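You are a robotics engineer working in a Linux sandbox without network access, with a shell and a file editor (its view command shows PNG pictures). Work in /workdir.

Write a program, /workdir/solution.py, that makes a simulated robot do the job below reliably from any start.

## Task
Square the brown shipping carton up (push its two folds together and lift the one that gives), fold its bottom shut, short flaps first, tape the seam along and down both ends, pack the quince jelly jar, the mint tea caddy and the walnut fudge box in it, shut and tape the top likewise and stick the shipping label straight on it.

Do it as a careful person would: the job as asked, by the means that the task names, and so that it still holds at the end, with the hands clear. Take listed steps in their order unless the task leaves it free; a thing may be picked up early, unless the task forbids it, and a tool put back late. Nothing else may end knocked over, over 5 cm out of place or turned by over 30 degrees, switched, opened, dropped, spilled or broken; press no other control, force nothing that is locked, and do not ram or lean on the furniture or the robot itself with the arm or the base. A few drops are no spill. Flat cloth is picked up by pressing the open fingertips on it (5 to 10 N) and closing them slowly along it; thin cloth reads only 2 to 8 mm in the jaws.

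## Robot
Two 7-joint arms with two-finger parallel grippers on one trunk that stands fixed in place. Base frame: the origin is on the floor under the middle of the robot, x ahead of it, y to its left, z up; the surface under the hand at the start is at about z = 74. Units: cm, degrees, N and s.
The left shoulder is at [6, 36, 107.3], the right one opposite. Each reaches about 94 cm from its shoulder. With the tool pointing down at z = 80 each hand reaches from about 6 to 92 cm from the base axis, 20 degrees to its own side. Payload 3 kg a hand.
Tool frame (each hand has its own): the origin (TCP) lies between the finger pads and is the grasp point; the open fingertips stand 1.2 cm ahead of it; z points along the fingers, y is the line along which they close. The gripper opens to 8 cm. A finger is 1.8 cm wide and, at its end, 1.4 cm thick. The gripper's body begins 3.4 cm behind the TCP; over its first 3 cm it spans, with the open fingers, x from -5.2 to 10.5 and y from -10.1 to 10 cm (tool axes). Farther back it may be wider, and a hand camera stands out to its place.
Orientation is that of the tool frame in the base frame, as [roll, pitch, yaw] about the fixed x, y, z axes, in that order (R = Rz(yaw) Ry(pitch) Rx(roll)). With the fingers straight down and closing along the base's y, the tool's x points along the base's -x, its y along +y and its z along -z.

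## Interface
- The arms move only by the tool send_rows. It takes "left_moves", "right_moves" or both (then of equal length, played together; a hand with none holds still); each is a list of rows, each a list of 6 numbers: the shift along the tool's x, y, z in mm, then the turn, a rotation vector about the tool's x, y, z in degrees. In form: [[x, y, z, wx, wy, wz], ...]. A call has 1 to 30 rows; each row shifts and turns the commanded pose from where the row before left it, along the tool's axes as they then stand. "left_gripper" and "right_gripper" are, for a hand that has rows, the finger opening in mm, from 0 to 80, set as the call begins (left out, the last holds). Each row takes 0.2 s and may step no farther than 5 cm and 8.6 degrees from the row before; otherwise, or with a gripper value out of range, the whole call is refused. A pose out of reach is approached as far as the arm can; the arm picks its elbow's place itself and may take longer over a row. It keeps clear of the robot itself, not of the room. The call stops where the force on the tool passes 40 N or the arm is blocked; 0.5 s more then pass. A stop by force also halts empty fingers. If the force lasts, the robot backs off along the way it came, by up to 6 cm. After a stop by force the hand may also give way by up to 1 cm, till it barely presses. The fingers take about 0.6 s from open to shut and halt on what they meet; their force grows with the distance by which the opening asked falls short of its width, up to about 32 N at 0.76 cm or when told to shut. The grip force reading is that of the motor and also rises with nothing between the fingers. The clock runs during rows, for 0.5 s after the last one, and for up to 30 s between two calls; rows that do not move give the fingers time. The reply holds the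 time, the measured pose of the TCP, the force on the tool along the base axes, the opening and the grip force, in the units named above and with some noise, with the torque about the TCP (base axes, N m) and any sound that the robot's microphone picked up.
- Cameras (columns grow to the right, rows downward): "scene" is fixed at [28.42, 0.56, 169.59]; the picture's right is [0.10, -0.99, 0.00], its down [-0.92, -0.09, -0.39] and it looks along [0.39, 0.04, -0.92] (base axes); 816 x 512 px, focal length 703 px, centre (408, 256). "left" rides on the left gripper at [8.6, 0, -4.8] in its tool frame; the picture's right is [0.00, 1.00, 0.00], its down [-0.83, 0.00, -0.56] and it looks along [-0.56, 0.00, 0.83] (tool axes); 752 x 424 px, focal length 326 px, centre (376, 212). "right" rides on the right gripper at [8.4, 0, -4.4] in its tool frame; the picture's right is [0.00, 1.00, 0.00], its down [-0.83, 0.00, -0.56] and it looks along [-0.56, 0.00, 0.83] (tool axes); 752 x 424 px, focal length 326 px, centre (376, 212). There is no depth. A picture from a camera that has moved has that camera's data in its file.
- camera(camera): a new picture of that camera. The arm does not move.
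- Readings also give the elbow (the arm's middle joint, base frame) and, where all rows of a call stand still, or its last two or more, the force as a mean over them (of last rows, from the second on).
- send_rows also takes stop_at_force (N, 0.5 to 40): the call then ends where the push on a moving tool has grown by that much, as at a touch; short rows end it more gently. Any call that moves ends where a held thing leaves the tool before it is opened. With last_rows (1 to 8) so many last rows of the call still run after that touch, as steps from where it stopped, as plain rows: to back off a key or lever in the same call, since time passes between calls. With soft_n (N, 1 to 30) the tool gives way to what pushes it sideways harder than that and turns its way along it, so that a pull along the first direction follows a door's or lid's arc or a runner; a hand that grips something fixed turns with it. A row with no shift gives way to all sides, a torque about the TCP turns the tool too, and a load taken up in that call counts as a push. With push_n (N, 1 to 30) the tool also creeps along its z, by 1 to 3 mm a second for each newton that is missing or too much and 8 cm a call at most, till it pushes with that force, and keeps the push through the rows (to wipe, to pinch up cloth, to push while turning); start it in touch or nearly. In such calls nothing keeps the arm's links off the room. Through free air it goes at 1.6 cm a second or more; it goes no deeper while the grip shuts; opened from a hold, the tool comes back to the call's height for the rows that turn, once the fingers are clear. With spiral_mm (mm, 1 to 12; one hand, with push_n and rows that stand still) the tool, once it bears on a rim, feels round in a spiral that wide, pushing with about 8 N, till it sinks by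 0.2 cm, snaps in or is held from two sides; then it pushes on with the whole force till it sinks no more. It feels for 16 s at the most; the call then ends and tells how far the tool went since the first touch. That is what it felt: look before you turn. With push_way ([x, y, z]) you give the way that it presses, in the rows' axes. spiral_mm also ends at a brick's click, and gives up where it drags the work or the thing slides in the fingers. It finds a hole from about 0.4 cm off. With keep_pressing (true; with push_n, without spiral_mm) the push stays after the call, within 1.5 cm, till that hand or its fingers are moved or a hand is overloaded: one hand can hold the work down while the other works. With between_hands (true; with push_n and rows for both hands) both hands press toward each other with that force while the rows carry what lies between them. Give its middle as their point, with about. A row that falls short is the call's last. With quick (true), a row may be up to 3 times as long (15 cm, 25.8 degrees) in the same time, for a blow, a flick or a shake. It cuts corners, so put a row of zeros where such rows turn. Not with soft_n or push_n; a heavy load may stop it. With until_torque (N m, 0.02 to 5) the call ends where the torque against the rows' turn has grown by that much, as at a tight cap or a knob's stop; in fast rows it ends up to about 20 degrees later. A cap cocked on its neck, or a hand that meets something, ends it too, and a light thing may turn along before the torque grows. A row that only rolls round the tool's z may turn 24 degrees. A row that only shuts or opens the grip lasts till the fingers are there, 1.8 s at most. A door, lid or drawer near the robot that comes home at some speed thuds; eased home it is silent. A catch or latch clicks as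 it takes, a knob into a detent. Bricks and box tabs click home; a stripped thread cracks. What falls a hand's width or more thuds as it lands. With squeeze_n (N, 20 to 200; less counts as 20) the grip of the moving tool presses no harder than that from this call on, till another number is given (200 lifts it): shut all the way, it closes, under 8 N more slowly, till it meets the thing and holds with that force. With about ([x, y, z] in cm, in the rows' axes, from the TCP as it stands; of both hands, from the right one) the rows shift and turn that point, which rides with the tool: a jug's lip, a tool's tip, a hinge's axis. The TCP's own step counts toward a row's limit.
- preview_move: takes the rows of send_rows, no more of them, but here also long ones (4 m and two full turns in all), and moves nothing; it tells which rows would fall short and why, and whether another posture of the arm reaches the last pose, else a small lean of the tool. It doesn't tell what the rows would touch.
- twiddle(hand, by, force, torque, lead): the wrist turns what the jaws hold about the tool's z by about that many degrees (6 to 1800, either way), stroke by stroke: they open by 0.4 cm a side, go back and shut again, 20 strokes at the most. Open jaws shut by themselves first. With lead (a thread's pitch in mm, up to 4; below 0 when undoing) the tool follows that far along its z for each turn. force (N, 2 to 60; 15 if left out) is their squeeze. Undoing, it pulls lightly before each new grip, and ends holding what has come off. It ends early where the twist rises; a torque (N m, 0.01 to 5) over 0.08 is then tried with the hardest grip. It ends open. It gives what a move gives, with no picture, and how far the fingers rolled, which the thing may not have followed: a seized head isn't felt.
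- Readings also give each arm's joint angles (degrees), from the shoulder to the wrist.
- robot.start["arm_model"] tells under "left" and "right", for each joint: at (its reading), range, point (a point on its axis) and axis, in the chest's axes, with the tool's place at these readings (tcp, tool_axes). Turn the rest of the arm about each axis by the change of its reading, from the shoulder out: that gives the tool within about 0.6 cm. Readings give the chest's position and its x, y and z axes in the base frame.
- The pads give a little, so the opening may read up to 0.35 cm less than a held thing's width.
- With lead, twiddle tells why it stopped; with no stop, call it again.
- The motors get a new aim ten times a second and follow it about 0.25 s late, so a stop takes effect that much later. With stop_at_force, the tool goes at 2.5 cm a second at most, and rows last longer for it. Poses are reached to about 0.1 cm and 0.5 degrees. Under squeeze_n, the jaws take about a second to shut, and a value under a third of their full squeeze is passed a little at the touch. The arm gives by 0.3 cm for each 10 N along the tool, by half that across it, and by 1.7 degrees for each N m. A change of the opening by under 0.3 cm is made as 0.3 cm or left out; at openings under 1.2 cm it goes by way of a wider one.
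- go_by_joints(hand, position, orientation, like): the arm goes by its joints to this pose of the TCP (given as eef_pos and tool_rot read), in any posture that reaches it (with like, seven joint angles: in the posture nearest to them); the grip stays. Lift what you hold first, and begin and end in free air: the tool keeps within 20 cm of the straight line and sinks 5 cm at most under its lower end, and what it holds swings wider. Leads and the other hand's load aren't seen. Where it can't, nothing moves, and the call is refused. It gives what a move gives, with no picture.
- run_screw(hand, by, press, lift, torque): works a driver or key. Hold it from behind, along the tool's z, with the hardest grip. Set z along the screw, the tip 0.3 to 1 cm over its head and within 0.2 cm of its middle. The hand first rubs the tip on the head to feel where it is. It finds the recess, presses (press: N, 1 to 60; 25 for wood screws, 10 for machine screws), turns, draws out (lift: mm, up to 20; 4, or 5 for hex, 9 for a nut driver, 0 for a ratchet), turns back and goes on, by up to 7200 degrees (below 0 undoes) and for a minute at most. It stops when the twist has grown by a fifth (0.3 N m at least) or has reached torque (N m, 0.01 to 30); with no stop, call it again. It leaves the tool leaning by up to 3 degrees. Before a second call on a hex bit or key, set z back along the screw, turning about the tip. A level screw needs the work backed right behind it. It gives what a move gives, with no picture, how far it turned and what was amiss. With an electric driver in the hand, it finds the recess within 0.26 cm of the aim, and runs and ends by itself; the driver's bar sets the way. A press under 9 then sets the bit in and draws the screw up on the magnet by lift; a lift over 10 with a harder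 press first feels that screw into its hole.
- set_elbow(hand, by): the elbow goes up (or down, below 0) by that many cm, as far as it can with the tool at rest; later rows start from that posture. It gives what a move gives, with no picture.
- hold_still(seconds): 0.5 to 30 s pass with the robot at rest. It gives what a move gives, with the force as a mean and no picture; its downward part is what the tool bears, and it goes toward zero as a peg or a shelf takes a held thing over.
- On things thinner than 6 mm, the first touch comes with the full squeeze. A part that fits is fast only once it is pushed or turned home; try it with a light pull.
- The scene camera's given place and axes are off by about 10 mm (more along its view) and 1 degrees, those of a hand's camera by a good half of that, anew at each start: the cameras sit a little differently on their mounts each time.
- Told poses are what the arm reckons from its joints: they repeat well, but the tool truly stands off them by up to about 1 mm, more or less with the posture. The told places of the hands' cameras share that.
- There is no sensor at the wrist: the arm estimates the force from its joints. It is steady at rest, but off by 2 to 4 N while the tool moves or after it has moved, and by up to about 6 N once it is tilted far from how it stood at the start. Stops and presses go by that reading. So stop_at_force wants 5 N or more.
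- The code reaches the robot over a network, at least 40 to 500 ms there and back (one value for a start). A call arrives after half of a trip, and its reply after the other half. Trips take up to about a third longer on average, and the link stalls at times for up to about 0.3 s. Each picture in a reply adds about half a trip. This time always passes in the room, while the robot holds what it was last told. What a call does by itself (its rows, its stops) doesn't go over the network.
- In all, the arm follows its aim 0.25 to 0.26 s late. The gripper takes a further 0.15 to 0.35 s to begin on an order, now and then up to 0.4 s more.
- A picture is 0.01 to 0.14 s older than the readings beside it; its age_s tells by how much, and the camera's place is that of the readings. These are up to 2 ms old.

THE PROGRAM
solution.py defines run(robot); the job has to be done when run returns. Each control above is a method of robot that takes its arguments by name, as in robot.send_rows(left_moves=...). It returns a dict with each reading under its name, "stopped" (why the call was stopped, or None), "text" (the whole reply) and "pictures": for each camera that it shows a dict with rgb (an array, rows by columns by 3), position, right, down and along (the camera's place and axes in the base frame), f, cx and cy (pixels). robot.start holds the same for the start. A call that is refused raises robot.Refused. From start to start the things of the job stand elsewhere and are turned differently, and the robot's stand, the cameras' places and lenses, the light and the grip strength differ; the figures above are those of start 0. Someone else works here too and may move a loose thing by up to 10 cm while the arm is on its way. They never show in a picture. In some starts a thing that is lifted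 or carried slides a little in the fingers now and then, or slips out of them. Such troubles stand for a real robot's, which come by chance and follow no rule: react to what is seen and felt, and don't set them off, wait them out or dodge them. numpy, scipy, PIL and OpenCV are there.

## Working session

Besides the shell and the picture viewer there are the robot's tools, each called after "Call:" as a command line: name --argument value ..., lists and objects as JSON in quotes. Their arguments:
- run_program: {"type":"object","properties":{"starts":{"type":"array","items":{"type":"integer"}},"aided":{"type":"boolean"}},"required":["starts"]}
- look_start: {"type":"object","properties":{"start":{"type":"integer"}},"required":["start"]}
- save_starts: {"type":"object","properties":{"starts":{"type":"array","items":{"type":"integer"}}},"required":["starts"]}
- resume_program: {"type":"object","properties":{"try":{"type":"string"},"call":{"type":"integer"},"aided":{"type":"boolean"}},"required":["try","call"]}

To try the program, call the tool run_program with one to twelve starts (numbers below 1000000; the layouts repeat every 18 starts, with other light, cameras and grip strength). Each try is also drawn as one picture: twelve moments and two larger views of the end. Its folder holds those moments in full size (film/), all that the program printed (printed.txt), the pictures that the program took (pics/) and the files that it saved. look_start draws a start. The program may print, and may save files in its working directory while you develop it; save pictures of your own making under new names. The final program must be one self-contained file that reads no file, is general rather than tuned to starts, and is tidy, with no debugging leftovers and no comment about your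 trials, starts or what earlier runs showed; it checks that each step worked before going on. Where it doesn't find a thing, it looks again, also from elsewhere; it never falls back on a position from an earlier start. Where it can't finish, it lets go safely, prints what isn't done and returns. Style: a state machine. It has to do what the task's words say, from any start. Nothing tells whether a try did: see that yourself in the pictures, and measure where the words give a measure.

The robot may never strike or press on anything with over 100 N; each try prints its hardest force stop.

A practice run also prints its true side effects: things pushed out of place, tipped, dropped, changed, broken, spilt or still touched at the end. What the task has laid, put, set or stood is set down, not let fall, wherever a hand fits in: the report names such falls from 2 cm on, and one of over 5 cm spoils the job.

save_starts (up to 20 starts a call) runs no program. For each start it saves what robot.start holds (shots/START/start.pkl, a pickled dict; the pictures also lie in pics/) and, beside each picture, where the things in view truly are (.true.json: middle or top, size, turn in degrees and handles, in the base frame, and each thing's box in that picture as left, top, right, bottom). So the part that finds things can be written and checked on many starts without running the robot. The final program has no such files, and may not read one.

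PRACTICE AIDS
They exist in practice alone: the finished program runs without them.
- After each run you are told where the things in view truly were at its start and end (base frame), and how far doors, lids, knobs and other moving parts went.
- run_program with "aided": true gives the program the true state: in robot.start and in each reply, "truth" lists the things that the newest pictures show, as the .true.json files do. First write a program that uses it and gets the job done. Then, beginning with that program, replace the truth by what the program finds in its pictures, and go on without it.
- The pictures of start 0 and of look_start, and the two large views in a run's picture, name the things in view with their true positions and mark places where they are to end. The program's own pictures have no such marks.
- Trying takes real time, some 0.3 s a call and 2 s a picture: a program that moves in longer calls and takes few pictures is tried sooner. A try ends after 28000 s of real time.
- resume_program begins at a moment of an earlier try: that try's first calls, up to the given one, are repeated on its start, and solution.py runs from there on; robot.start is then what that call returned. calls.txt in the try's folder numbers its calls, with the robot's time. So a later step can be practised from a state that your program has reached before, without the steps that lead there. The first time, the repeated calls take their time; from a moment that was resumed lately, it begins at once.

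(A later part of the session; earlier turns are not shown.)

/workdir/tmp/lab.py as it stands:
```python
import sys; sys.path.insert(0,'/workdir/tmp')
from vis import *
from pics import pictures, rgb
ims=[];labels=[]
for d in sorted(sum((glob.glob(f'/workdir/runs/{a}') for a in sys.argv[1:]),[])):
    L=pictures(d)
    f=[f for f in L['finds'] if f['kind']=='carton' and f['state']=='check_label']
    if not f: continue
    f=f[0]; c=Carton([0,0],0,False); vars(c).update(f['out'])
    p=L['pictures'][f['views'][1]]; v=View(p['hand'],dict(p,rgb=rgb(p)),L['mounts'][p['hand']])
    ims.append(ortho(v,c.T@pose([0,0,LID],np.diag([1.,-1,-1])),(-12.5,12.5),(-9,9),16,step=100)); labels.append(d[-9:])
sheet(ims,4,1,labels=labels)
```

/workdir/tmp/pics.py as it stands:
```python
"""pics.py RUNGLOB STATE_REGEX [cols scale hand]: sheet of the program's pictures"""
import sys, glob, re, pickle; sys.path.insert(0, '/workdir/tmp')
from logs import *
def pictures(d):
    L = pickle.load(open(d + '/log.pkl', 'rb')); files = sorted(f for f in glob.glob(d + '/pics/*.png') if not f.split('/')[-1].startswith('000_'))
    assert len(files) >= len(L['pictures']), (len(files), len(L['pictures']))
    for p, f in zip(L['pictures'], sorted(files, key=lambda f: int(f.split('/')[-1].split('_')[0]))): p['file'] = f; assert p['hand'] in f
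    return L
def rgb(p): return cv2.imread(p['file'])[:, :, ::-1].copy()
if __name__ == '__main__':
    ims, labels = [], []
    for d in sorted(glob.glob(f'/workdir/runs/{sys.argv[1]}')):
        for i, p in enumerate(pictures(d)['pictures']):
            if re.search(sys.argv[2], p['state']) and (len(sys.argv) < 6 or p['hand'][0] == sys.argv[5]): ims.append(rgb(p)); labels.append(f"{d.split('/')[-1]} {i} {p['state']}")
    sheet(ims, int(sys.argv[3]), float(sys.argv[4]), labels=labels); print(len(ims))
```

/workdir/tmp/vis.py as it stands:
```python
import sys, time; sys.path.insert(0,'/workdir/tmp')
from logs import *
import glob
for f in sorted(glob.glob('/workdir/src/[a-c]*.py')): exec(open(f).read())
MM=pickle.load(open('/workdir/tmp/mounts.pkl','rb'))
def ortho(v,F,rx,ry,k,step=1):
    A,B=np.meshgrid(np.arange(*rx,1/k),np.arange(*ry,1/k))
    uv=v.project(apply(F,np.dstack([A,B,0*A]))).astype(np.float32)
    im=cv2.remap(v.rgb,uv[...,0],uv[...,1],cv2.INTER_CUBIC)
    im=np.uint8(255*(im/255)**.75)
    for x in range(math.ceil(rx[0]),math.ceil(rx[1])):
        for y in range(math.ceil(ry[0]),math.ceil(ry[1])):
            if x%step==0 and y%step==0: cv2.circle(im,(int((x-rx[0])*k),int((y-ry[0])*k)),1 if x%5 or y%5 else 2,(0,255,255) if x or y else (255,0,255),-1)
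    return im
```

```bash
cd /workdir && export OMP_NUM_THREADS=1 && python3 tmp/lab.py '104*'
```

```text
(no output)
```

```bash
cd /workdir && for d in runs/104_start* runs/098_start*; do echo "$d $(grep -E 'stand_up:' $d/trace.txt | grep ' L ' | sed -n '1,2p' | awk '{print $5, $8, $9}' | tr '\n' '|')   $(grep -A12 '== stand_up' $d/trace.txt | grep -E 'stand_up:' | grep ' L ' | grep 'w5\.' | tail -2 | awk '{print $5, $8, $9}' | tr '\n' '|')"; done; grep -l 'near the robot' runs/*/trace.txt
```

```text
runs/104_start100 41.5,13.1,99.8 q-16,-37,64,170,10,-4,43 e24|47.8,13.0,93.4 q-58,-31,98,161,4,-19,47 e17|   43.4,6.4,100.4 q-24,-34,68,158,-24,6,70 e23|49.7,6.5,94.1 q-59,-37,95,150,-26,-8,74 e15|
runs/104_start89 47.3,23.0,99.8 q-26,-25,50,171,-0,-16,31 e26|53.7,23.0,93.4 q-89,-21,108,160,-2,-29,33 e22|   46.1,15.7,100.4 q-27,-34,64,166,1,-4,40 e23|52.5,16.1,94.1 q-69,-31,98,157,-4,-17,44 e17|
runs/104_start90 41.6,18.3,99.8 q-24,-54,81,165,94,14,-25 e18|48.1,18.2,93.5 q-50,-61,98,152,120,22,-47 e9|   44.2,11.0,100.4 q-24,-36,66,163,-9,0,54 e23|50.6,11.3,94.1 q-61,-35,96,155,-12,-13,57 e15|
runs/104_start91 41.9,7.8,99.9 q-21,-36,70,163,1,-0,53 e23|48.2,7.4,93.6 q-58,-34,99,155,-3,-13,56 e16|   41.7,1.6,100.4 q-16,-23,63,149,-51,18,95 e26|48.1,1.8,94.1 q-59,-31,97,142,-54,3,101 e17|
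runs/104_start92 49.9,9.2,99.9 q1,-7,28,145,-87,16,111 e32|56.3,9.0,93.6 q-32,19,61,134,-108,31,119 e37|   43.7,0.7,100.4 q12,-7,35,143,-70,32,106 e31|50.0,1.1,94.0 q10,10,32,134,-89,35,117 e30|
runs/104_start93 42.0,12.3,99.9 q-17,-35,63,169,8,-5,43 e24|48.4,11.9,93.6 q-60,-30,99,160,2,-20,47 e17|   44.0,5.8,100.4 q-26,-32,68,155,-30,7,76 e23|50.3,6.1,94.1 q-60,-37,96,148,-32,-6,80 e15|
runs/104_start94 41.6,16.4,101.1 q-10,-35,35,169,-58,-1,88 e29|41.7,16.5,99.8 q-13,-36,58,174,15,-7,34 e26|   43.9,10.8,100.5 q-23,-37,65,163,-11,2,58 e23|50.2,11.2,94.1 q-60,-36,94,155,-14,-12,61 e15|
runs/104_start95 41.7,9.5,100.0 q-18,-36,67,166,5,-2,48 e24|48.0,9.3,93.6 q-58,-33,99,157,0,-16,52 e16|   43.6,0.5,100.5 q8,-8,39,143,-69,31,106 e30|50.0,0.8,94.1 q6,10,36,134,-90,35,117 e30|
runs/104_start96 46.9,7.0,99.8 q-36,-31,75,155,-19,-2,66 e21|53.3,6.8,93.5 q-71,-36,104,146,-20,-12,69 e14|   43.6,0.4,100.3 q-31,-32,79,148,-26,13,80 e21|50.0,0.9,94.0 q-61,-37,102,141,-27,2,82 e14|
runs/104_start97 42.0,3.3,99.9 q-25,-35,74,157,-11,3,66 e22|48.3,3.0,93.5 q-58,-37,101,149,-13,-9,68 e15|   44.0,-3.6,100.4 q18,-1,34,136,-72,36,109 e30|50.4,-3.4,94.1 q16,14,30,128,-88,37,117 e28|
runs/104_start98 41.7,11.6,99.8 q-17,-36,65,168,10,-4,43 e24|48.1,11.3,93.4 q-60,-31,99,160,4,-19,47 e17|   43.9,6.3,100.3 q-26,-33,68,157,-26,5,71 e23|50.3,6.6,94.0 q-61,-37,96,149,-28,-8,74 e15|
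runs/104_start99 41.9,16.8,99.9 q-12,-32,36,165,-76,0,103 e29|48.4,16.8,93.6 q-63,-45,85,160,-45,-27,88 e13|   43.8,11.6,100.4 q-22,-36,64,164,-9,-1,55 e23|50.3,11.8,94.0 q-61,-35,95,156,-12,-14,58 e16|
runs/098_start77 42.0,9.7,99.9 q-19,-36,68,166,6,-3,47 e24|48.3,9.2,93.5 q-59,-32,100,157,1,-16,51 e16|   44.2,1.3,100.4 q-31,-32,78,149,-25,10,74 e21|50.6,1.4,94.1 q-63,-37,102,142,-26,-2,76 e14|
runs/098_start78 51.5,8.5,99.9 q11,-4,19,142,-88,18,111 e32|57.9,8.4,93.6 q-23,19,52,130,-106,30,118 e36|   44.0,0.9,100.2 q-32,-32,79,149,-24,9,76 e21|50.4,1.1,93.9 q-62,-37,103,142,-24,-2,78 e14|
runs/098_start79 42.1,3.6,99.6 q-26,-35,75,158,-8,1,64 e22|48.5,3.1,93.3 q-60,-37,102,149,-11,-10,67 e14|   40.0,-3.8,100.5 q13,-6,43,140,-66,37,108 e30|46.3,-3.4,94.2 q11,12,39,133,-86,40,118 e28|
runs/098_start80 42.0,12.8,99.7 q8,-23,22,160,-86,11,113 e34|48.4,12.3,93.4 q114,-32,-86,150,-116,45,119 e48|   43.9,5.9,100.2 q-26,-33,69,156,-28,6,77 e23|50.2,6.1,93.9 q-61,-37,96,148,-30,-7,80 e15|
runs/098_start81 42.1,17.3,100.0 q-25,-52,81,163,90,12,-24 e18|48.5,17.3,93.7 q-51,-59,99,150,118,19,-48 e9|   44.0,11.4,100.4 q-23,-36,64,164,-10,-1,55 e23|50.4,11.6,94.1 q-61,-35,95,156,-13,-14,58 e16|
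runs/098_start82 41.9,13.5,99.8 q-15,-35,62,170,11,-6,39 e25|48.4,13.1,93.4 q-62,-28,99,161,5,-21,43 e18|   43.0,4.7,100.4 q-23,-32,69,153,-30,13,82 e23|49.2,5.3,94.0 q-58,-36,95,147,-34,0,86 e16|
runs/098_start83 45.4,8.9,99.9 q-30,-34,72,160,-8,-3,57 e21|51.8,8.6,93.6 q-67,-35,102,151,-10,-14,60 e15|   43.6,0.8,100.5 q13,-7,35,143,-69,33,107 e31|49.9,1.2,94.1 q10,10,32,134,-89,35,118 e30|
runs/098_start84 41.6,8.8,99.8 q-20,-38,69,165,3,-0,54 e23|48.0,8.6,93.4 q-57,-35,98,156,-2,-14,57 e16|   43.6,0.8,100.5 q-4,-10,51,143,-66,30,104 e30|50.0,1.3,94.0 q-6,12,48,134,-91,38,117 e31|
runs/098_start85 45.5,7.8,99.7 q-32,-33,74,159,-10,-3,59 e21|51.9,7.5,93.5 q-68,-35,103,150,-12,-14,62 e15|   44.2,0.9,100.4 q-32,-31,78,148,-30,12,79 e22|50.5,1.2,94.1 q-63,-36,102,141,-31,0,82 e14|
runs/098_start86 42.0,5.4,99.9 q-23,-36,72,160,-5,1,59 e22|48.3,5.0,93.6 q-58,-36,100,152,-8,-11,62 e15|   44.0,-4.3,100.5 q-30,3,83,135,-72,41,108 e30|50.4,-3.9,94.1 q-13,27,64,127,-95,53,114 e33|
runs/098_start87 47.5,9.6,100.0 q-5,-13,35,149,-84,14,110 e31|53.8,9.4,93.6 q-73,-38,100,146,-37,-16,81 e14|   44.3,0.9,100.5 q-31,-28,76,147,-35,13,83 e22|50.6,1.2,94.1 q-64,-35,102,140,-36,0,86 e15|
runs/098_start88 52.6,13.9,99.8 q-54,-27,74,152,-46,-10,77 e22|58.9,13.7,93.5 q-89,-37,106,141,-40,-21,78 e15|   44.7,5.8,100.6 q-28,-34,72,155,-16,6,64 e22|51.1,6.0,94.2 q-62,-36,99,148,-18,-6,67 e15|
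runs/104_start94/trace.txt
```

View /workdir/tmp/m.png

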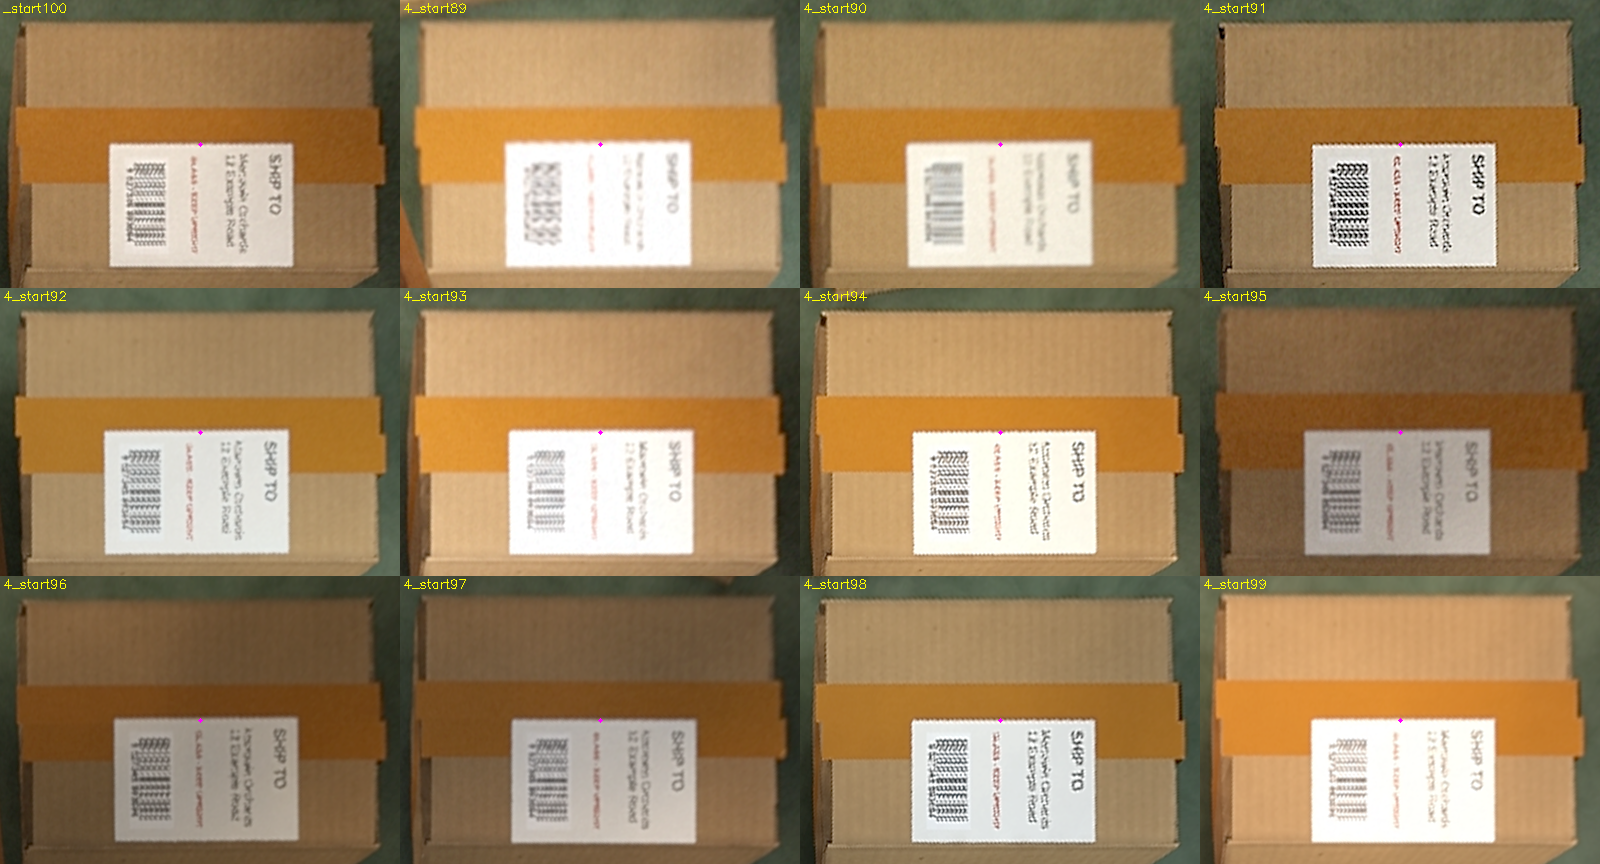

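```bash
cd /workdir && sed -n '/== pick_gift 0 after call 20/,/== raise_flaps/p' runs/104_start92/trace.txt | grep -v recover: | cut -c1-170 | head -130
```

```text
== pick_gift 0 after call 203
 #204 574s look:1062  L 71.8,24.6,92.0 F1,-0,0 w8.02/0 q19,31,-11,99,7,51,-16 e30 
   > caddy Thi 71.9,24.6,74.0 y0.0 sh0.89 col0.97
 #206 576s grasp_gift:1537  L 71.9,24.6,86.5 F1,0,1 w6.80/0 q20,36,-11,99,9,46,-17 e29 
 #207 578s grasp_gift:1538  L 71.9,24.6,82.0 F0,-0,0 w6.80/0 q19,40,-10,99,10,42,-17 e29 
 #208 581s grasp_gift:1541  L 71.9,24.6,82.0 F-0,-1,1 w5.17/19 q19,40,-10,99,10,42,-17 e29 
 #209 583s pick_gift:1530  L 71.8,24.6,90.9 F-0,-0,2 w3.46/0 q20,32,-11,99,8,50,-16 e30 STOP stopped in row 5 (left hand): the held thing left the tool; the commanded pos
!! SETBACK pick_gift stopped in row 5 (left hand): the held thing left the tool; the commanded pose is now the measured one
== recover 0 after call 209
== seek_gift 0 after call 215
 #216 599s look:1062  L 55.2,9.1,109.0 F-1,-1,2 w7.94/0 q32,-0,-4,116,3,61,-34 e32 R 55.3,-21.5,109.0 F0,0,1 w8.02/0 q30,-8,-14,126,1,59,-45 e-36 
   > carton ST 64.0,-6.2 y-5.2 s93 -0,-72,-0,-73/90,90,90,90 sh0.90 t1
 #219 603s seek_gift:1586  R 52.0,-34.1,113.0 F-0,-1,0 w8.02/0 q17,-18,-14,129,-4,69,6 e-38 
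 #220 606s look:1062  L 61.8,-8.9,105.3 F-1,-2,0 w7.94/0 q44,32,-7,75,4,73,32 e20 
 #222 607s look:1062  L 62.5,-1.1,105.3 F0,-1,1 w7.94/0 q40,23,-8,89,3,67,26 e24 
   > caddy Thi None sh0.93 col-0.99
   > caddy Top None sh0.46 col0.00
   > caddy Thi None sh0.21 col-0.11
   > caddy Top None sh0.14 col0.66
 #224 611s look:1062  L 65.4,16.2,101.5 F0,-2,1 w7.94/0 q21,16,-3,105,1,58,-62 e30 
   > caddy Thi None sh0.24 col-0.11
   > caddy Top None sh0.60 col0.00
 #226 615s look:1062  L 71.6,24.5,100.2 F-2,-2,2 w7.94/0 q23,30,-17,86,10,73,4 e29 
   > caddy Thi None sh0.31 col0.70
   > caddy Top 79.5,24.6,73.4 y-2.0 sh0.91 col0.58
== pick_toppled_gift 0 after call 227
 #228 618s look:1062  L 77.7,24.6,97.3 F-1,-1,3 w7.94/0 q12,66,-13,27,14,106,6 e31  left hand out of reach, approached as far as the arm can: row 3 (row 3: the arm is str
   > caddy Top 79.1,24.7,74.0 y-2.1 sh0.82 col0.54
 #230 621s reach_out:1637 JUMP L 71.8,35.6,101.0 F-0,-2,0 w7.94/0 q1,17,-1,109,1,42,-3 e36 
 #231 625s reach_out:1638  L 77.4,24.8,92.0 F-0,-1,1 w7.94/0 q10,34,-1,96,-2,38,8 e32 
 #232 626s grasp_gift:1537  L 77.4,24.8,82.4 F-1,0,-0 w7.94/0 q10,44,-1,95,-2,29,9 e31 
 #233 629s grasp_gift:1538  L 77.5,24.7,77.8 F-1,-0,3 w7.94/0 q10,50,-1,93,-2,26,9 e31 
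 #234 632s grasp_gift:1541  L 77.4,24.7,77.8 F-1,-0,3 w4.94/18 q10,50,-1,93,-2,26,9 e31 
== set_gift_down 0 after call 234
 #235 638s draw_back:1643  L 71.9,35.5,101.0 F-0,-2,-2 w4.94/16 q1,17,-1,109,1,42,-2 e36 
 #236 639s draw_back:1644 JUMP L 71.8,35.6,101.0 F0,0,0 w4.94/17 q1,22,-1,97,1,61,-0 e36 
 #237 640s reach_out:1637 JUMP L 71.8,35.6,101.0 F-1,-0,-1 w4.94/17 q1,17,-1,109,1,42,-2 e36 
 #238 643s reach_out:1638  L 75.9,41.5,92.1 F1,-2,-1 w4.94/17 q-4,31,-0,102,3,36,-9 e38 
 #239 645s release_gift:1627  L 75.9,41.5,79.7 F0,-2,0 w4.94/18 q-5,44,0,100,3,24,-10 e38 
 #240 648s release_gift:1628  L 75.9,41.6,76.6 F-2,-2,6 w4.94/17 q-5,48,0,98,3,22,-10 e38 
 #241 651s release_gift:1629  L 75.9,41.6,76.6 F0,-2,1 w8.02/0 q-5,48,0,98,3,22,-10 e38 
 #242 652s release_gift:1631  L 74.7,41.6,81.5 F-1,-0,-0 w8.02/0 q-5,40,0,104,3,24,-10 e38 
 #243 657s draw_back:1643  L 71.7,35.6,101.0 F-0,-3,-0 w8.02/0 q1,16,-0,110,1,42,-3 e36 
 #244 658s draw_back:1644 JUMP L 71.9,35.6,101.0 F-0,0,1 w8.02/0 q1,22,-1,98,0,60,0 e36 
== seek_gift 1 after call 244
 #245 661s look:1062  L 55.4,9.0,109.0 F-1,-1,1 w8.02/0 q13,0,15,116,3,61,-34 e32 R 55.3,-21.6,109.0 F1,0,0 w8.02/0 q29,-8,-13,126,1,60,-45 e-36 
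   > carton ST 64.0,-6.2 y-5.2 s93 -0,-72,0,-73/90,90,90,90 sh0.84 t1
 #248 665s seek_gift:1586  R 52.0,-33.9,113.0 F2,1,-0 w8.02/0 q16,-18,-12,129,-4,69,6 e-38 
 #249 668s look:1062  L 61.8,-9.1,105.4 F-0,0,1 w8.02/0 q29,33,13,75,-8,73,37 e23 
 #251 669s look:1062  L 62.3,-1.0,105.3 F1,0,0 w8.02/0 q23,23,12,90,-5,67,31 e27 
   > caddy Thi None sh0.96 col-0.99
   > caddy Top None sh0.48 col-0.11
   > caddy Thi None sh0.36 col-0.50
   > caddy Top None sh0.37 col0.00
 #253 673s look:1062  L 64.4,16.1,101.4 F0,-1,1 w8.02/0 q3,15,17,108,-5,58,-57 e33 
   > caddy Thi None sh0.16 col0.00
   > caddy Top None sh0.54 col0.00
 #255 677s look:1062  L 70.6,24.6,100.1 F-2,-0,2 w8.02/0 q7,27,4,89,-0,72,10 e33 
   > caddy Thi None sh0.47 col0.58
   > caddy Top 77.1,40.9,73.4 y-0.5 sh0.61 col0.44
 #257 681s look:1062  L 64.4,32.9,101.5 F-0,-2,-0 w8.02/0 q10,10,-8,115,1,56,82 e35 
   > caddy Thi None sh0.47 col0.69
   > caddy Top 77.3,40.9,73.4 y-3.0 sh0.75 col0.48
 #259 687s look:1062  L 76.3,16.2,101.5 F-1,-1,2 w8.02/0 q5,37,15,74,-10,70,-59 e32 
   > caddy Thi None sh0.28 col0.00
   > caddy Top 94.3,-1.1,73.4 y-63.7 sh0.62 col0.00
 #261 691s look:1062  L 81.6,23.6,100.4 F-0,0,2 w8.02/0 q8,63,4,27,-2,96,-0 e31  left hand out of reach, approached as far as the arm can: row 11 (row 11: the arm is stre
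   > caddy Thi None sh0.31 col0.92
   > caddy Top 77.7,41.0,73.4 y-1.8 sh0.70 col0.44
 #263 695s look:1062  L 76.3,32.9,101.5 F-3,-0,0 w8.02/0 q11,31,-11,83,6,66,79 e33 
   > caddy Thi None sh0.36 col0.99
   > caddy Top 77.5,40.7,73.4 y-177.2 sh0.80 col0.79
== pick_toppled_gift 1 after call 264
 #265 697s look:1062  L 73.7,32.0,98.7 F-0,-2,1 w8.02/0 q9,28,-8,92,9,62,64 e34 
   > caddy Top 77.7,41.0,72.8 y174.8 sh0.84 col0.62
 #267 700s reach_out:1637 JUMP L 71.8,35.6,101.0 F-1,-0,0 w8.02/0 q-0,17,0,109,1,42,-6 e36 
 #268 703s reach_out:1638  L 75.9,41.1,92.0 F0,-1,1 w8.02/0 q-5,31,1,101,3,36,-12 e38 
 #269 705s grasp_gift:1537  L 75.8,41.2,81.2 F-0,-2,0 w8.02/0 q-5,42,1,100,3,26,-12 e38 
 #270 707s grasp_gift:1538  L 75.8,41.2,76.7 F-0,-3,-1 w8.02/0 q-5,48,1,98,3,22,-12 e38 
 #271 711s grasp_gift:1541  L 75.8,41.2,76.7 F-0,-3,-1 w4.90/19 q-5,48,1,98,3,22,-12 e38 
== set_gift_down 1 after call 271
 #272 715s draw_back:1643  L 71.8,35.5,100.9 F-1,-2,-2 w4.90/19 q-0,17,1,109,1,42,-5 e36 
 #273 717s draw_back:1644 JUMP L 71.8,35.6,101.0 F-1,-0,1 w4.90/19 q1,22,-0,97,0,61,0 e36 
 #274 722s reach_out:1637 JUMP L 71.9,35.6,101.0 F-1,-6,-1 w4.90/18 q1,13,-3,124,152,39,20 e36 
 #275 724s reach_out:1638  L 75.5,39.8,92.0 F-0,-6,-2 w4.90/18 q-1,29,-6,116,151,47,20 e37 
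 #276 726s release_gift:1627  L 75.5,39.8,82.6 F1,-5,-2 w4.90/19 q-2,41,-6,113,154,55,15 e38 
 #277 729s release_gift:1628  L 75.5,39.8,79.7 F1,-5,0 w4.86/18 q-2,45,-5,111,155,57,14 e38 STOP stopped in row 12 (left hand): the force on the tool changed by as much a
 #278 732s release_gift:1629  L 75.5,39.8,79.7 F1,-5,1 w7.98/0 q-2,45,-5,111,155,57,14 e38 
 #279 734s release_gift:1631  L 70.8,41.0,80.6 F-0,-5,-2 w7.98/0 q-4,39,-6,121,152,62,13 e39 
 #280 737s draw_back:1643  L 71.8,35.5,101.0 F-2,-3,2 w7.98/0 q0,13,-2,124,152,38,19 e36 
 #281 742s draw_back:1644 JUMP L 71.8,35.5,101.0 F-0,1,-0 w7.98/0 q3,22,-3,98,2,60,-0 e35 
== seek_gift 2 after call 281
 #282 745s look:1062  L 55.2,9.1,109.0 F-3,-1,-0 w7.98/0 q15,-0,13,117,2,60,-34 e32 R 55.3,-21.6,109.0 F2,-0,2 w8.02/0 q27,-8,-11,126,1,59,-45 e-36 
   > carton ST 64.0,-6.2 y-5.2 s93 -0,-72,-0,-72/90,90,90,90 sh0.87 t1
 #285 749s seek_gift:1586  R 52.0,-34.0,112.9 F1,-0,2 w8.02/0 q14,-17,-11,128,-4,69,6 e-38 
 #286 751s look:1062  L 61.8,-9.0,105.3 F-0,2,2 w7.98/0 q31,32,11,76,-6,73,37 e23 
 #288 753s look:1062  L 62.5,-1.0,105.3 F-2,-1,0 w7.98/0 q25,24,10,89,-4,67,31 e26 
   > caddy Thi None sh0.97 col-0.99
   > caddy Top None sh0.44 col0.00
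   > caddy Thi None sh0.40 col-0.50
   > caddy Top None sh0.35 col0.00
 #290 757s look:1062  L 63.4,16.2,101.5 F-1,-1,-1 w7.98/0 q6,14,14,110,-4,57,-58 e33 
   > caddy Thi None sh0.24 col-0.11
   > caddy Top None sh0.53 col0.00
 #292 761s look:1062  L 69.7,24.5,100.3 F-2,-1,1 w7.98/0 q8,25,2,92,1,70,10 e33 
   > caddy Thi 75.3,39.2,73.4 y0.0 sh0.69 col0.99
   > caddy Top None sh0.55 col0.99
 #294 765s look:1062  L 63.4,33.0,101.4 F-0,-1,-0 w7.98/0 q12,8,-9,117,1,55,81 e35 
   > caddy Thi 75.3,39.3,73.4 y0.0 sh0.69 col0.99
   > caddy Top None sh0.52 col0.97
 #296 771s look:1062  L 75.5,16.2,101.5 F-1,0,1 w7.98/0 q6,35,14,77,-8,68,-59 e32 
   > caddy Thi None sh0.24 col0.00
   > caddy Top None sh0.52 col0.00
 #298 776s look:1062  L 81.4,24.6,100.2 F1,0,0 w7.98/0 q8,66,1,22,0,100,9 e31 
   > caddy Thi 75.6,39.3,73.4 y0.0 sh0.61 col0.99
   > caddy Top None sh0.39 col0.99
 #300 780s look:1062  L 75.5,32.9,101.5 F1,-1,1 w7.98/0 q11,29,-11,86,6,65,79 e33 
   > caddy Thi 75.7,39.2,73.4 y0.0 sh0.67 col0.99
   > caddy Top None sh0.43 col0.99
== pick_gift 1 after call 301
 #302 784s look:1062  L 75.4,38.7,90.8 F-1,-1,1 w7.98/0 q-6,36,5,92,-3,53,-22 e38 
   > caddy Thi 75.7,39.6,72.8 y0.0 sh0.97 col0.99
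 #304 786s grasp_gift:1537  L 75.8,39.6,85.4 F-1,0,1 w6.84/0 q-6,41,4,91,-4,48,-22 e38 
 #305 788s grasp_gift:1538  L 75.8,39.6,80.8 F0,0,1 w6.84/0 q-6,46,4,90,-4,44,-22 e38 
 #306 791s grasp_gift:1541  L 75.8,39.6,80.8 F0,0,1 w4.98/19 q-6,46,4,90,-4,44,-22 e38 
 #307 794s pick_gift:1530  L 75.8,38.7,100.4 F-3,1,-1 w4.98/19 q-6,30,5,87,-3,64,-22 e38 
== put_gift 0 after call 307
 #308 797s look:1062  R 55.3,-21.6,109.1 F2,1,1 w8.02/0 q26,-8,-10,126,2,59,-45 e-36 
   > carton ST 64.0,-6.3 y-5.3 s92 0,-72,0,-72/90,90,90,90 sh0.87 t0
 #310 800s put_gift:1549  R 52.0,-34.0,113.0 F1,0,2 w8.02/0 q16,-18,-12,128,-4,69,6 e-38 
```

```bash
cd /workdir && for s in 93 94; do echo "--- $s"; sed -n '/SETBACK pick_gift/,/== put_gift/p' runs/104_start$s/trace.txt | grep -E '^==|>' | cut -c1-150; done
```

```text
--- 93
== recover 0 after call 225
== seek_gift 0 after call 231
   > carton ST 59.5,-1.0 y-0.4 s93 -1,-73,-1,-73/90,90,90,90 sh0.79 t1
   > caddy Thi None sh0.85 col-0.99
   > caddy Top None sh0.50 col0.00
   > caddy Thi None sh0.24 col-0.06
   > caddy Top None sh0.28 col0.68
   > caddy Thi None sh0.16 col0.00
   > caddy Top None sh0.46 col0.00
   > caddy Thi 67.9,27.7,73.4 y0.0 sh0.94 col0.99
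   > caddy Top None sh0.57 col0.97
== pick_gift 1 after call 243
   > caddy Thi 67.5,27.7,74.0 y0.0 sh0.92 col0.99
== put_gift 0 after call 249
--- 94
== recover 0 after call 234
== seek_gift 0 after call 240
   > carton ST 59.2,4.4 y0.4 s92 1,-70,-1,-72/90,90,90,90 sh0.83 t1
   > caddy Thi None sh0.86 col-0.99
   > caddy Top None sh0.49 col0.00
   > caddy Thi None sh0.20 col0.18
   > caddy Top None sh0.27 col0.84
   > caddy Thi None sh0.53 col-0.99
   > caddy Top None sh0.47 col0.00
   > caddy Thi 59.1,31.5,73.4 y0.0 sh1.00 col0.97
   > caddy Top None sh0.34 col0.76
== pick_gift 1 after call 252
   > caddy Thi 59.1,31.5,74.0 y0.0 sh0.94 col0.96
== put_gift 0 after call 258
```

```bash
cd /workdir && for f in $(grep -l 'SETBACK stick_label' runs/*/trace.txt); do echo "--- $f"; sed -n '/== take_label 0/,/== smooth_label/p' $f | grep -v 'recover:' | cut -c1-230; done | head -120; echo; sed -n '/== take_label 0/,/== smooth_label/p' runs/104_start99/trace.txt | cut -c1-200
```

```text
--- runs/086_start1010/trace.txt
== take_label 0 after call 349
 #350 998s take_label:1441  L 51.9,34.0,113.1 F1,-2,0 w8.01/0 q1,-18,1,129,1,68,2 e36 
 #351 1001s look:953  R 73.5,-34.1,96.6 F0,-1,2 w8.01/0 q9,28,-8,95,5,57,7 e-34 
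   > label 79.1,-34.9,74.0 y-8.2 sh0.98 col0.98  TRUE 79.1,-34.9 y-8.0 t0
 #353 1006s take_label:1444 JUMP R 69.5,-33.5,97.4 F3,0,2 w8.01/0 q-12,16,11,118,-131,9,43 e-38 
 #354 1008s take_label:1445  R 70.1,-33.6,88.4 F3,-1,3 w2.55/0 q-16,27,16,116,-145,18,55 e-40 
 #355 1012s take_label:1446  R 74.1,-34.2,83.5 F2,-2,2 w2.55/0 q-16,39,16,106,-146,19,53 e-41 
 #356 1015s take_label:1448  R 74.3,-34.2,84.9 F6,1,11 w0.03/34 q-15,37,16,106,-146,19,53 e-41 
 #357 1019s take_label:1450  R 77.5,-34.8,91.5 F3,1,3 w0.03/34 q-11,34,9,100,-130,9,38 e-39 
 #358 1021s take_label:1451  R 76.5,-34.6,97.5 F2,0,1 w0.03/34 q-8,26,4,104,-117,5,28 e-38 
== stick_label 0 after call 358
 #359 1024s look:953  L 55.7,9.8,108.9 F-0,1,-0 w8.01/0 q16,0,11,117,2,60,-35 e32 
   > carton ST 64.5,-5.6 y-6.5 s91 90,90,90,90/90,90,90,90 sh0.91 t0  TRUE ST 64.4,-5.6 y-6.5 s92 90,90,90,90/90,90,90,90
 #361 1030s stick_label:1458  R 60.6,-8.9,97.2 F2,-1,4 w0.03/34 q10,12,21,129,-114,39,46 e-31 
 #362 1035s stick_label:1459  R 60.2,-8.8,90.0 F3,-0,3 w0.03/34 q11,20,21,128,-122,44,54 e-30 STOP stopped in row 21 (right hand): the force on the tool passed its limit at 40 N (the readings are from after the stop); the commande
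!! SETBACK stick_label stopped in row 21 (right hand): the force on the tool passed its limit at 40 N (the readings are from after the stop); the commanded pose is now the measured one
== recover 0 after call 362
== stick_label 1 after call 367
 #368 1049s look:953  L 55.8,9.7,109.0 F0,-1,-0 w8.01/0 q16,0,11,116,2,60,-34 e32 
   > carton ST 64.5,-5.6 y-6.6 s92 90,90,90,90/90,90,90,90 sh0.95 t0  TRUE ST 64.5,-5.6 y-6.5 s92 90,90,90,90/90,90,90,90
 #370 1053s stick_label:1458  R 60.6,-8.9,97.2 F1,-0,3 w0.03/34 q10,12,21,129,-114,39,46 e-31 
 #371 1059s stick_label:1459  R 59.4,-8.7,87.5 F5,0,2 w0.03/35 q9,23,20,126,-110,33,43 e-30 
 #372 1062s stick_label:1461  R 59.4,-8.7,87.5 F2,0,2 w1.23/0 q9,23,20,126,-110,33,43 e-30 
 #373 1068s stick_label:1463  R 53.2,-8.1,90.5 F1,-1,1 w1.23/0 q11,12,23,136,-105,33,43 e-30 
 #374 1070s stick_label:1464  R 53.2,-8.1,103.6 F1,1,3 w1.23/0 q10,-6,22,139,-77,27,15 e-32 
 #375 1072s stick_label:1465 JUMP R 52.0,-34.0,113.0 F-0,-1,1 w1.23/0 q3,-18,-0,129,0,68,2 e-36 
== smooth_label 0 after call 375
--- runs/086_start71/trace.txt
== take_label 0 after call 350
 #351 974s take_label:1441  L 52.0,34.0,113.0 F3,2,0 w8.00/0 q13,-18,-10,129,-3,69,5 e38 
 #352 977s look:953  R 75.8,-18.5,96.8 F-2,2,1 w8.00/0 q16,36,-2,81,1,62,16 e-30 
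   > label 81.4,-18.7,74.0 y-2.6 sh1.00 col0.74  TRUE 81.3,-18.5 y-2.0 t0
 #354 981s take_label:1444 JUMP R 71.7,-18.2,97.4 F-2,1,1 w8.00/0 q-4,22,18,113,-111,17,26 e-35 
 #355 983s take_label:1445  R 72.3,-18.3,88.5 F-3,1,-0 w2.57/0 q-4,33,19,109,-127,22,40 e-35 
 #356 987s take_label:1446  R 76.3,-18.4,83.5 F-3,1,1 w2.57/0 q-4,44,18,98,-129,22,38 e-35 
 #357 990s take_label:1448  R 76.5,-18.4,85.0 F-2,1,7 w0.03/41 q-4,43,18,99,-129,22,38 e-35 
 #358 994s take_label:1450  R 79.8,-18.6,91.6 F-1,0,0 w0.03/40 q-3,40,16,94,-111,17,21 e-35 
 #359 996s take_label:1451  R 78.8,-18.5,97.5 F-2,1,-1 w0.03/40 q-4,32,16,99,-101,15,12 e-35 
== stick_label 0 after call 359
 #360 999s look:953  L 61.1,24.6,108.9 F1,1,0 w8.00/0 q21,1,-10,116,4,62,-52 e34 
   > carton ST 69.9,9.5 y-20.2 s92 90,90,90,90/90,90,90,90 sh0.94 t0  TRUE ST 69.6,9.3 y-19.9 s92 92,90,90,90/90,90,90,90
 #362 1004s stick_label:1458  R 65.3,7.2,97.3 F-3,1,-3 w0.03/40 q25,36,26,97,-92,64,31 e-23 
 #363 1009s stick_label:1459  R 64.8,7.4,90.0 F-4,3,-2 w0.03/40 q26,42,24,96,-95,63,37 e-21 STOP stopped in row 22 (right hand): the force on the tool passed its limit at 40 N (the readings are from after the stop); the commanded 
!! SETBACK stick_label stopped in row 22 (right hand): the force on the tool passed its limit at 40 N (the readings are from after the stop); the commanded pose is now the measured one
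== recover 0 after call 363
== stick_label 1 after call 368
 #369 1023s look:953  L 61.2,24.9,109.0 F0,2,-1 w8.00/0 q20,0,-9,116,4,61,-52 e34 
   > carton ST 69.9,9.6 y-20.3 s92 90,90,90,90/90,90,90,90 sh0.93 t0  TRUE ST 69.7,9.3 y-19.9 s92 92,90,90,90/90,90,90,90
 #371 1026s stick_label:1458  R 65.4,7.5,97.2 F-5,2,-1 w0.03/40 q26,36,25,96,-92,64,31 e-22 
 #372 1032s stick_label:1459  R 64.2,7.8,87.3 F-2,2,0 w0.03/40 q23,44,26,94,-86,57,30 e-22 
 #373 1035s stick_label:1461  R 64.2,7.8,87.4 F-2,2,-3 w1.22/0 q23,44,26,94,-86,57,30 e-22 
 #374 1041s stick_label:1463  R 58.4,10.0,90.3 F-3,2,-2 w1.22/0 q24,38,30,100,-83,61,32 e-22 
 #375 1042s stick_label:1464  R 58.4,10.0,103.4 F-3,3,-2 w1.22/0 q21,26,34,100,-72,64,20 e-24 
 #376 1045s stick_label:1465 JUMP R 52.0,-34.0,113.0 F0,2,1 w1.22/0 q1,-18,2,129,0,68,2 e-36 
== smooth_label 0 after call 376
--- runs/098_start82/trace.txt
== take_label 0 after call 367
 #368 1013s take_label:1558  L 52.0,34.0,113.1 F0,-1,0 w7.96/0 q-1,-18,3,129,1,68,2 e36 
 #369 1016s look:1019  R 65.0,-28.2,96.7 F-0,0,-1 w8.00/0 q10,15,-3,115,1,50,8 e-34 
   > label Thi 70.7,-28.2,74.0 y-1.1 sh0.98 col0.80
 #371 1020s take_label:1561 JUMP R 61.0,-28.0,97.5 F3,2,-2 w8.00/0 q-15,5,20,132,-145,10,58 e-36 
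 #372 1022s take_label:1562  R 61.5,-28.0,88.4 F3,1,0 w2.56/0 q-20,18,27,132,-153,23,63 e-38 
 #373 1027s take_label:1563  R 65.5,-28.1,83.4 F1,1,-1 w2.56/0 q-19,30,25,123,-155,26,60 e-40 
 #374 1029s take_label:1565  R 65.7,-28.0,84.8 F4,3,5 w0.06/21 q-19,28,25,123,-154,25,60 e-40 
 #375 1033s take_label:1567  R 69.0,-28.2,91.4 F2,2,0 w0.04/21 q-17,24,22,117,-144,15,51 e-39 
 #376 1035s take_label:1568  R 68.0,-28.0,97.4 F3,2,-2 w0.04/21 q-16,16,20,119,-135,9,44 e-38 
== stick_label 0 after call 376
 #377 1038s look:1019  L 51.5,14.3,109.0 F-0,-1,-0 w7.96/0 q15,-10,10,128,5,59,-39 e34 
   > carton ST 60.1,-1.0 y0.1 s91 90,90,90,90/90,90,90,90 sh0.95 t0
 #379 1042s stick_label:1575  R 56.6,-4.7,97.1 F3,1,-2 w0.04/21 q4,10,33,132,-117,40,47 e-31 
 #380 1047s stick_label:1576  R 56.1,-4.7,89.7 F2,1,-0 w0.04/21 q5,20,32,132,-124,45,53 e-30 STOP stopped in row 22 (right hand): the force on the tool passed its limit at 45 N (the readings are from after the stop); the commanded
!! SETBACK stick_label stopped in row 22 (right hand): the force on the tool passed its limit at 45 N (the readings are from after the stop); the commanded pose is now the measured one
== recover 0 after call 380
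== stick_label 1 after call 385
 #386 1061s look:1019  L 51.2,14.3,109.0 F-1,-1,-0 w7.96/0 q15,-10,9,128,5,59,-39 e34 
   > carton ST 60.1,-1.0 y0.1 s91 90,90,90,90/90,90,90,90 sh0.94 t0
 #388 1064s stick_label:1575  R 56.6,-4.7,97.1 F2,2,-0 w0.04/21 q5,10,32,132,-118,40,48 e-31 
 #389 1070s stick_label:1576  R 55.4,-4.7,87.3 F3,1,1 w0.04/21 q5,23,30,129,-115,35,44 e-30 
 #390 1072s stick_label:1578  R 55.4,-4.7,87.3 F2,2,1 w1.24/0 q5,23,30,129,-115,35,44 e-30 
 #391 1078s stick_label:1580  R 49.2,-4.7,90.3 F3,1,-1 w1.24/0 q6,11,33,139,-109,34,45 e-30 
 #392 1080s stick_label:1581  R 49.2,-4.7,103.4 F1,2,-1 w1.24/0 q5,-9,31,142,-78,23,16 e-32 
 #393 1083s stick_label:1582 JUMP R 52.0,-34.0,113.0 F0,1,-1 w1.24/0 q2,-17,0,129,0,69,2 e-36 
== smooth_label 0 after call 393
--- runs/098_start86/trace.txt
== take_label 0 after call 362
 #363 964s take_label:1558  L 52.0,34.0,113.0 F-1,-1,-0 w8.00/0 q6,-18,-4,129,-1,69,3 e37 
 #364 966s look:1019  R 72.3,-37.4,96.8 F-1,-1,-1 w8.00/0 q8,26,-10,99,5,56,-1 e-35 
   > label Thi 78.0,-37.8,74.0 y-3.6 sh0.98 col0.98
 #366 971s take_label:1561 JUMP R 68.3,-37.2,97.5 F-0,0,1 w8.00/0 q-28,17,23,117,-148,5,52 e-41 
 #367 973s take_label:1562  R 68.9,-37.2,88.4 F-0,1,0 w2.58/0 q-31,28,28,116,-158,16,57 e-44 
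 #368 977s take_label:1563  R 72.9,-37.5,83.4 F-2,0,0 w2.58/0 q-27,40,24,107,-158,17,55 e-45 
 #369 980s take_label:1565  R 73.2,-37.4,84.9 F-0,1,9 w0.03/37 q-27,38,25,107,-158,16,55 e-45 
 #370 983s take_label:1567  R 76.4,-37.6,91.5 F-1,1,-2 w0.03/37 q-21,34,17,99,-144,6,45 e-42 
 #371 985s take_label:1568  R 75.3,-37.6,97.5 F-2,-1,-1 w0.03/37 q-15,27,9,102,-137,-1,42 e-40 
== stick_label 0 after call 371
 #372 988s look:1019  L 55.9,4.6,108.9 F0,1,2 w8.00/0 q22,5,10,111,1,61,-29 e31 
   > carton ST 64.6,-10.8 y-7.1 s92 90,90,90,90/90,90,90,90 sh0.92 t0
 #374 992s stick_label:1575  R 60.6,-14.0,97.2 F-1,-0,-2 w0.03/36 q1,8,24,133,-120,36,49 e-32 
 #375 997s stick_label:1576  R 60.1,-14.0,89.9 F-3,0,2 w0.03/36 q3,18,24,133,-128,42,56 e-32 STOP stopped in row 21 (right hand): the force on the tool passed its limit at 40 N (the readings are from after the stop); the commanded
!! SETBACK stick_label stopped in row 21 (right hand): the force on the tool passed its limit at 40 N (the readings are from after the stop); the commanded pose is now the measured one
== recover 0 after call 375
== stick_label 1 after call 380
 #381 1010s look:1019  L 55.7,4.4,109.0 F-1,2,1 w8.00/0 q22,4,10,111,2,61,-30 e31 
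   > carton ST 64.7,-10.8 y-7.1 s92 90,90,90,90/90,90,90,90 sh0.93 t0
 #383 1013s stick_label:1575  R 60.8,-13.9,97.2 F-1,0,1 w0.03/37 q2,8,23,133,-121,36,50 e-32 
 #384 1019s stick_label:1576  R 59.6,-13.8,87.5 F0,-1,-1 w0.03/37 q2,20,22,130,-118,30,46 e-32 
 #385 1021s stick_label:1578  R 59.5,-13.8,87.5 F-1,-0,-2 w1.22/0 q2,20,22,130,-117,30,46 e-32 
 #386 1027s stick_label:1580  R 53.4,-13.1,90.5 F-0,0,-2 w1.22/0 q3,9,24,140,-112,30,47 e-32 
 #387 1028s stick_label:1581  R 53.4,-13.1,103.5 F-1,1,-2 w1.22/0 q3,-10,22,143,-80,21,15 e-33 
 #388 1031s stick_label:1582 JUMP R 52.0,-34.0,113.0 F-0,-1,-1 w1.22/0 q1,-17,2,128,0,69,2 e-36 
== smooth_label 0 after call 388

== take_label 0 after call 353
 #354 946s take_label:1651  L 52.0,34.0,113.0 F0,-2,0 w8.00/0 q-4,-18,6,129,2,69,1 e35 
 #355 948s look:1062  R 67.0,-24.2,96.7 F-1,-0,-1 w8.00/0 q15,19,-4,109,2,52,8 e-32 
   > label Thi 72.8,-24.1,74.0 y1.1 sh0.98 col0.98
 #357 953s take_label:1654 JUMP R 63.1,-24.3,97.5 F4,-0,0 w8.00/0 q-22,10,30,128,-136,12,47 e-37 
 #358 955s take_label:1655  R 63.6,-24.3,88.4 F4,-0,1 w2.62/0 q-25,23,34,128,-147,24,54 e-40 
 #359 959s take_label:1656  R 67.6,-24.2,83.4 F4,-0,0 w2.62/0 q-22,35,32,118,-149,27,50 e-41 
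 #360 961s take_label:1658  R 67.8,-24.2,85.0 F1,-0,12 w0.03/39 q-22,33,32,119,-149,26,50 e-41 
 #361 965s take_label:1660  R 71.1,-24.1,91.4 F3,-1,-0 w0.03/38 q-20,29,29,113,-136,17,40 e-40 
 #362 967s take_label:1661  R 70.1,-24.2,97.5 F4,0,0 w0.03/39 q-20,20,27,116,-126,11,33 e-38 
== stick_label 0 after call 362
 #363 969s look:1062  L 51.6,20.0,109.0 F-1,-1,0 w8.00/0 q10,-14,8,131,5,59,-45 e35 
   > carton ST 60.2,4.6 y0.4 s91 90,90,90,90/90,90,90,90 sh0.93 t0
 #365 974s stick_label:1668  R 56.9,0.8,97.2 F5,-0,-0 w0.03/39 q3,17,40,126,-113,46,42 e-30 
 #366 980s stick_label:1669  R 55.5,0.8,87.5 F5,0,1 w0.03/38 q3,29,38,123,-110,42,38 e-30 
 #367 982s stick_label:1671  R 55.5,0.8,87.5 F3,-0,1 w1.22/0 q3,29,38,123,-110,42,38 e-30 
 #368 988s stick_label:1673  R 49.3,0.8,90.5 F3,-1,1 w1.22/0 q3,18,42,133,-104,41,40 e-30 
 #369 990s stick_label:1674  R 49.3,0.7,103.5 F4,0,-1 w1.22/0 q-0,-3,43,135,-75,29,16 e-30 
 #370 992s stick_label:1675 JUMP R 52.0,-34.0,113.0 F0,-3,-0 w1.22/0 q3,-17,-0,128,-0,69,3 e-36 
== smooth_label 0 after call 370
```

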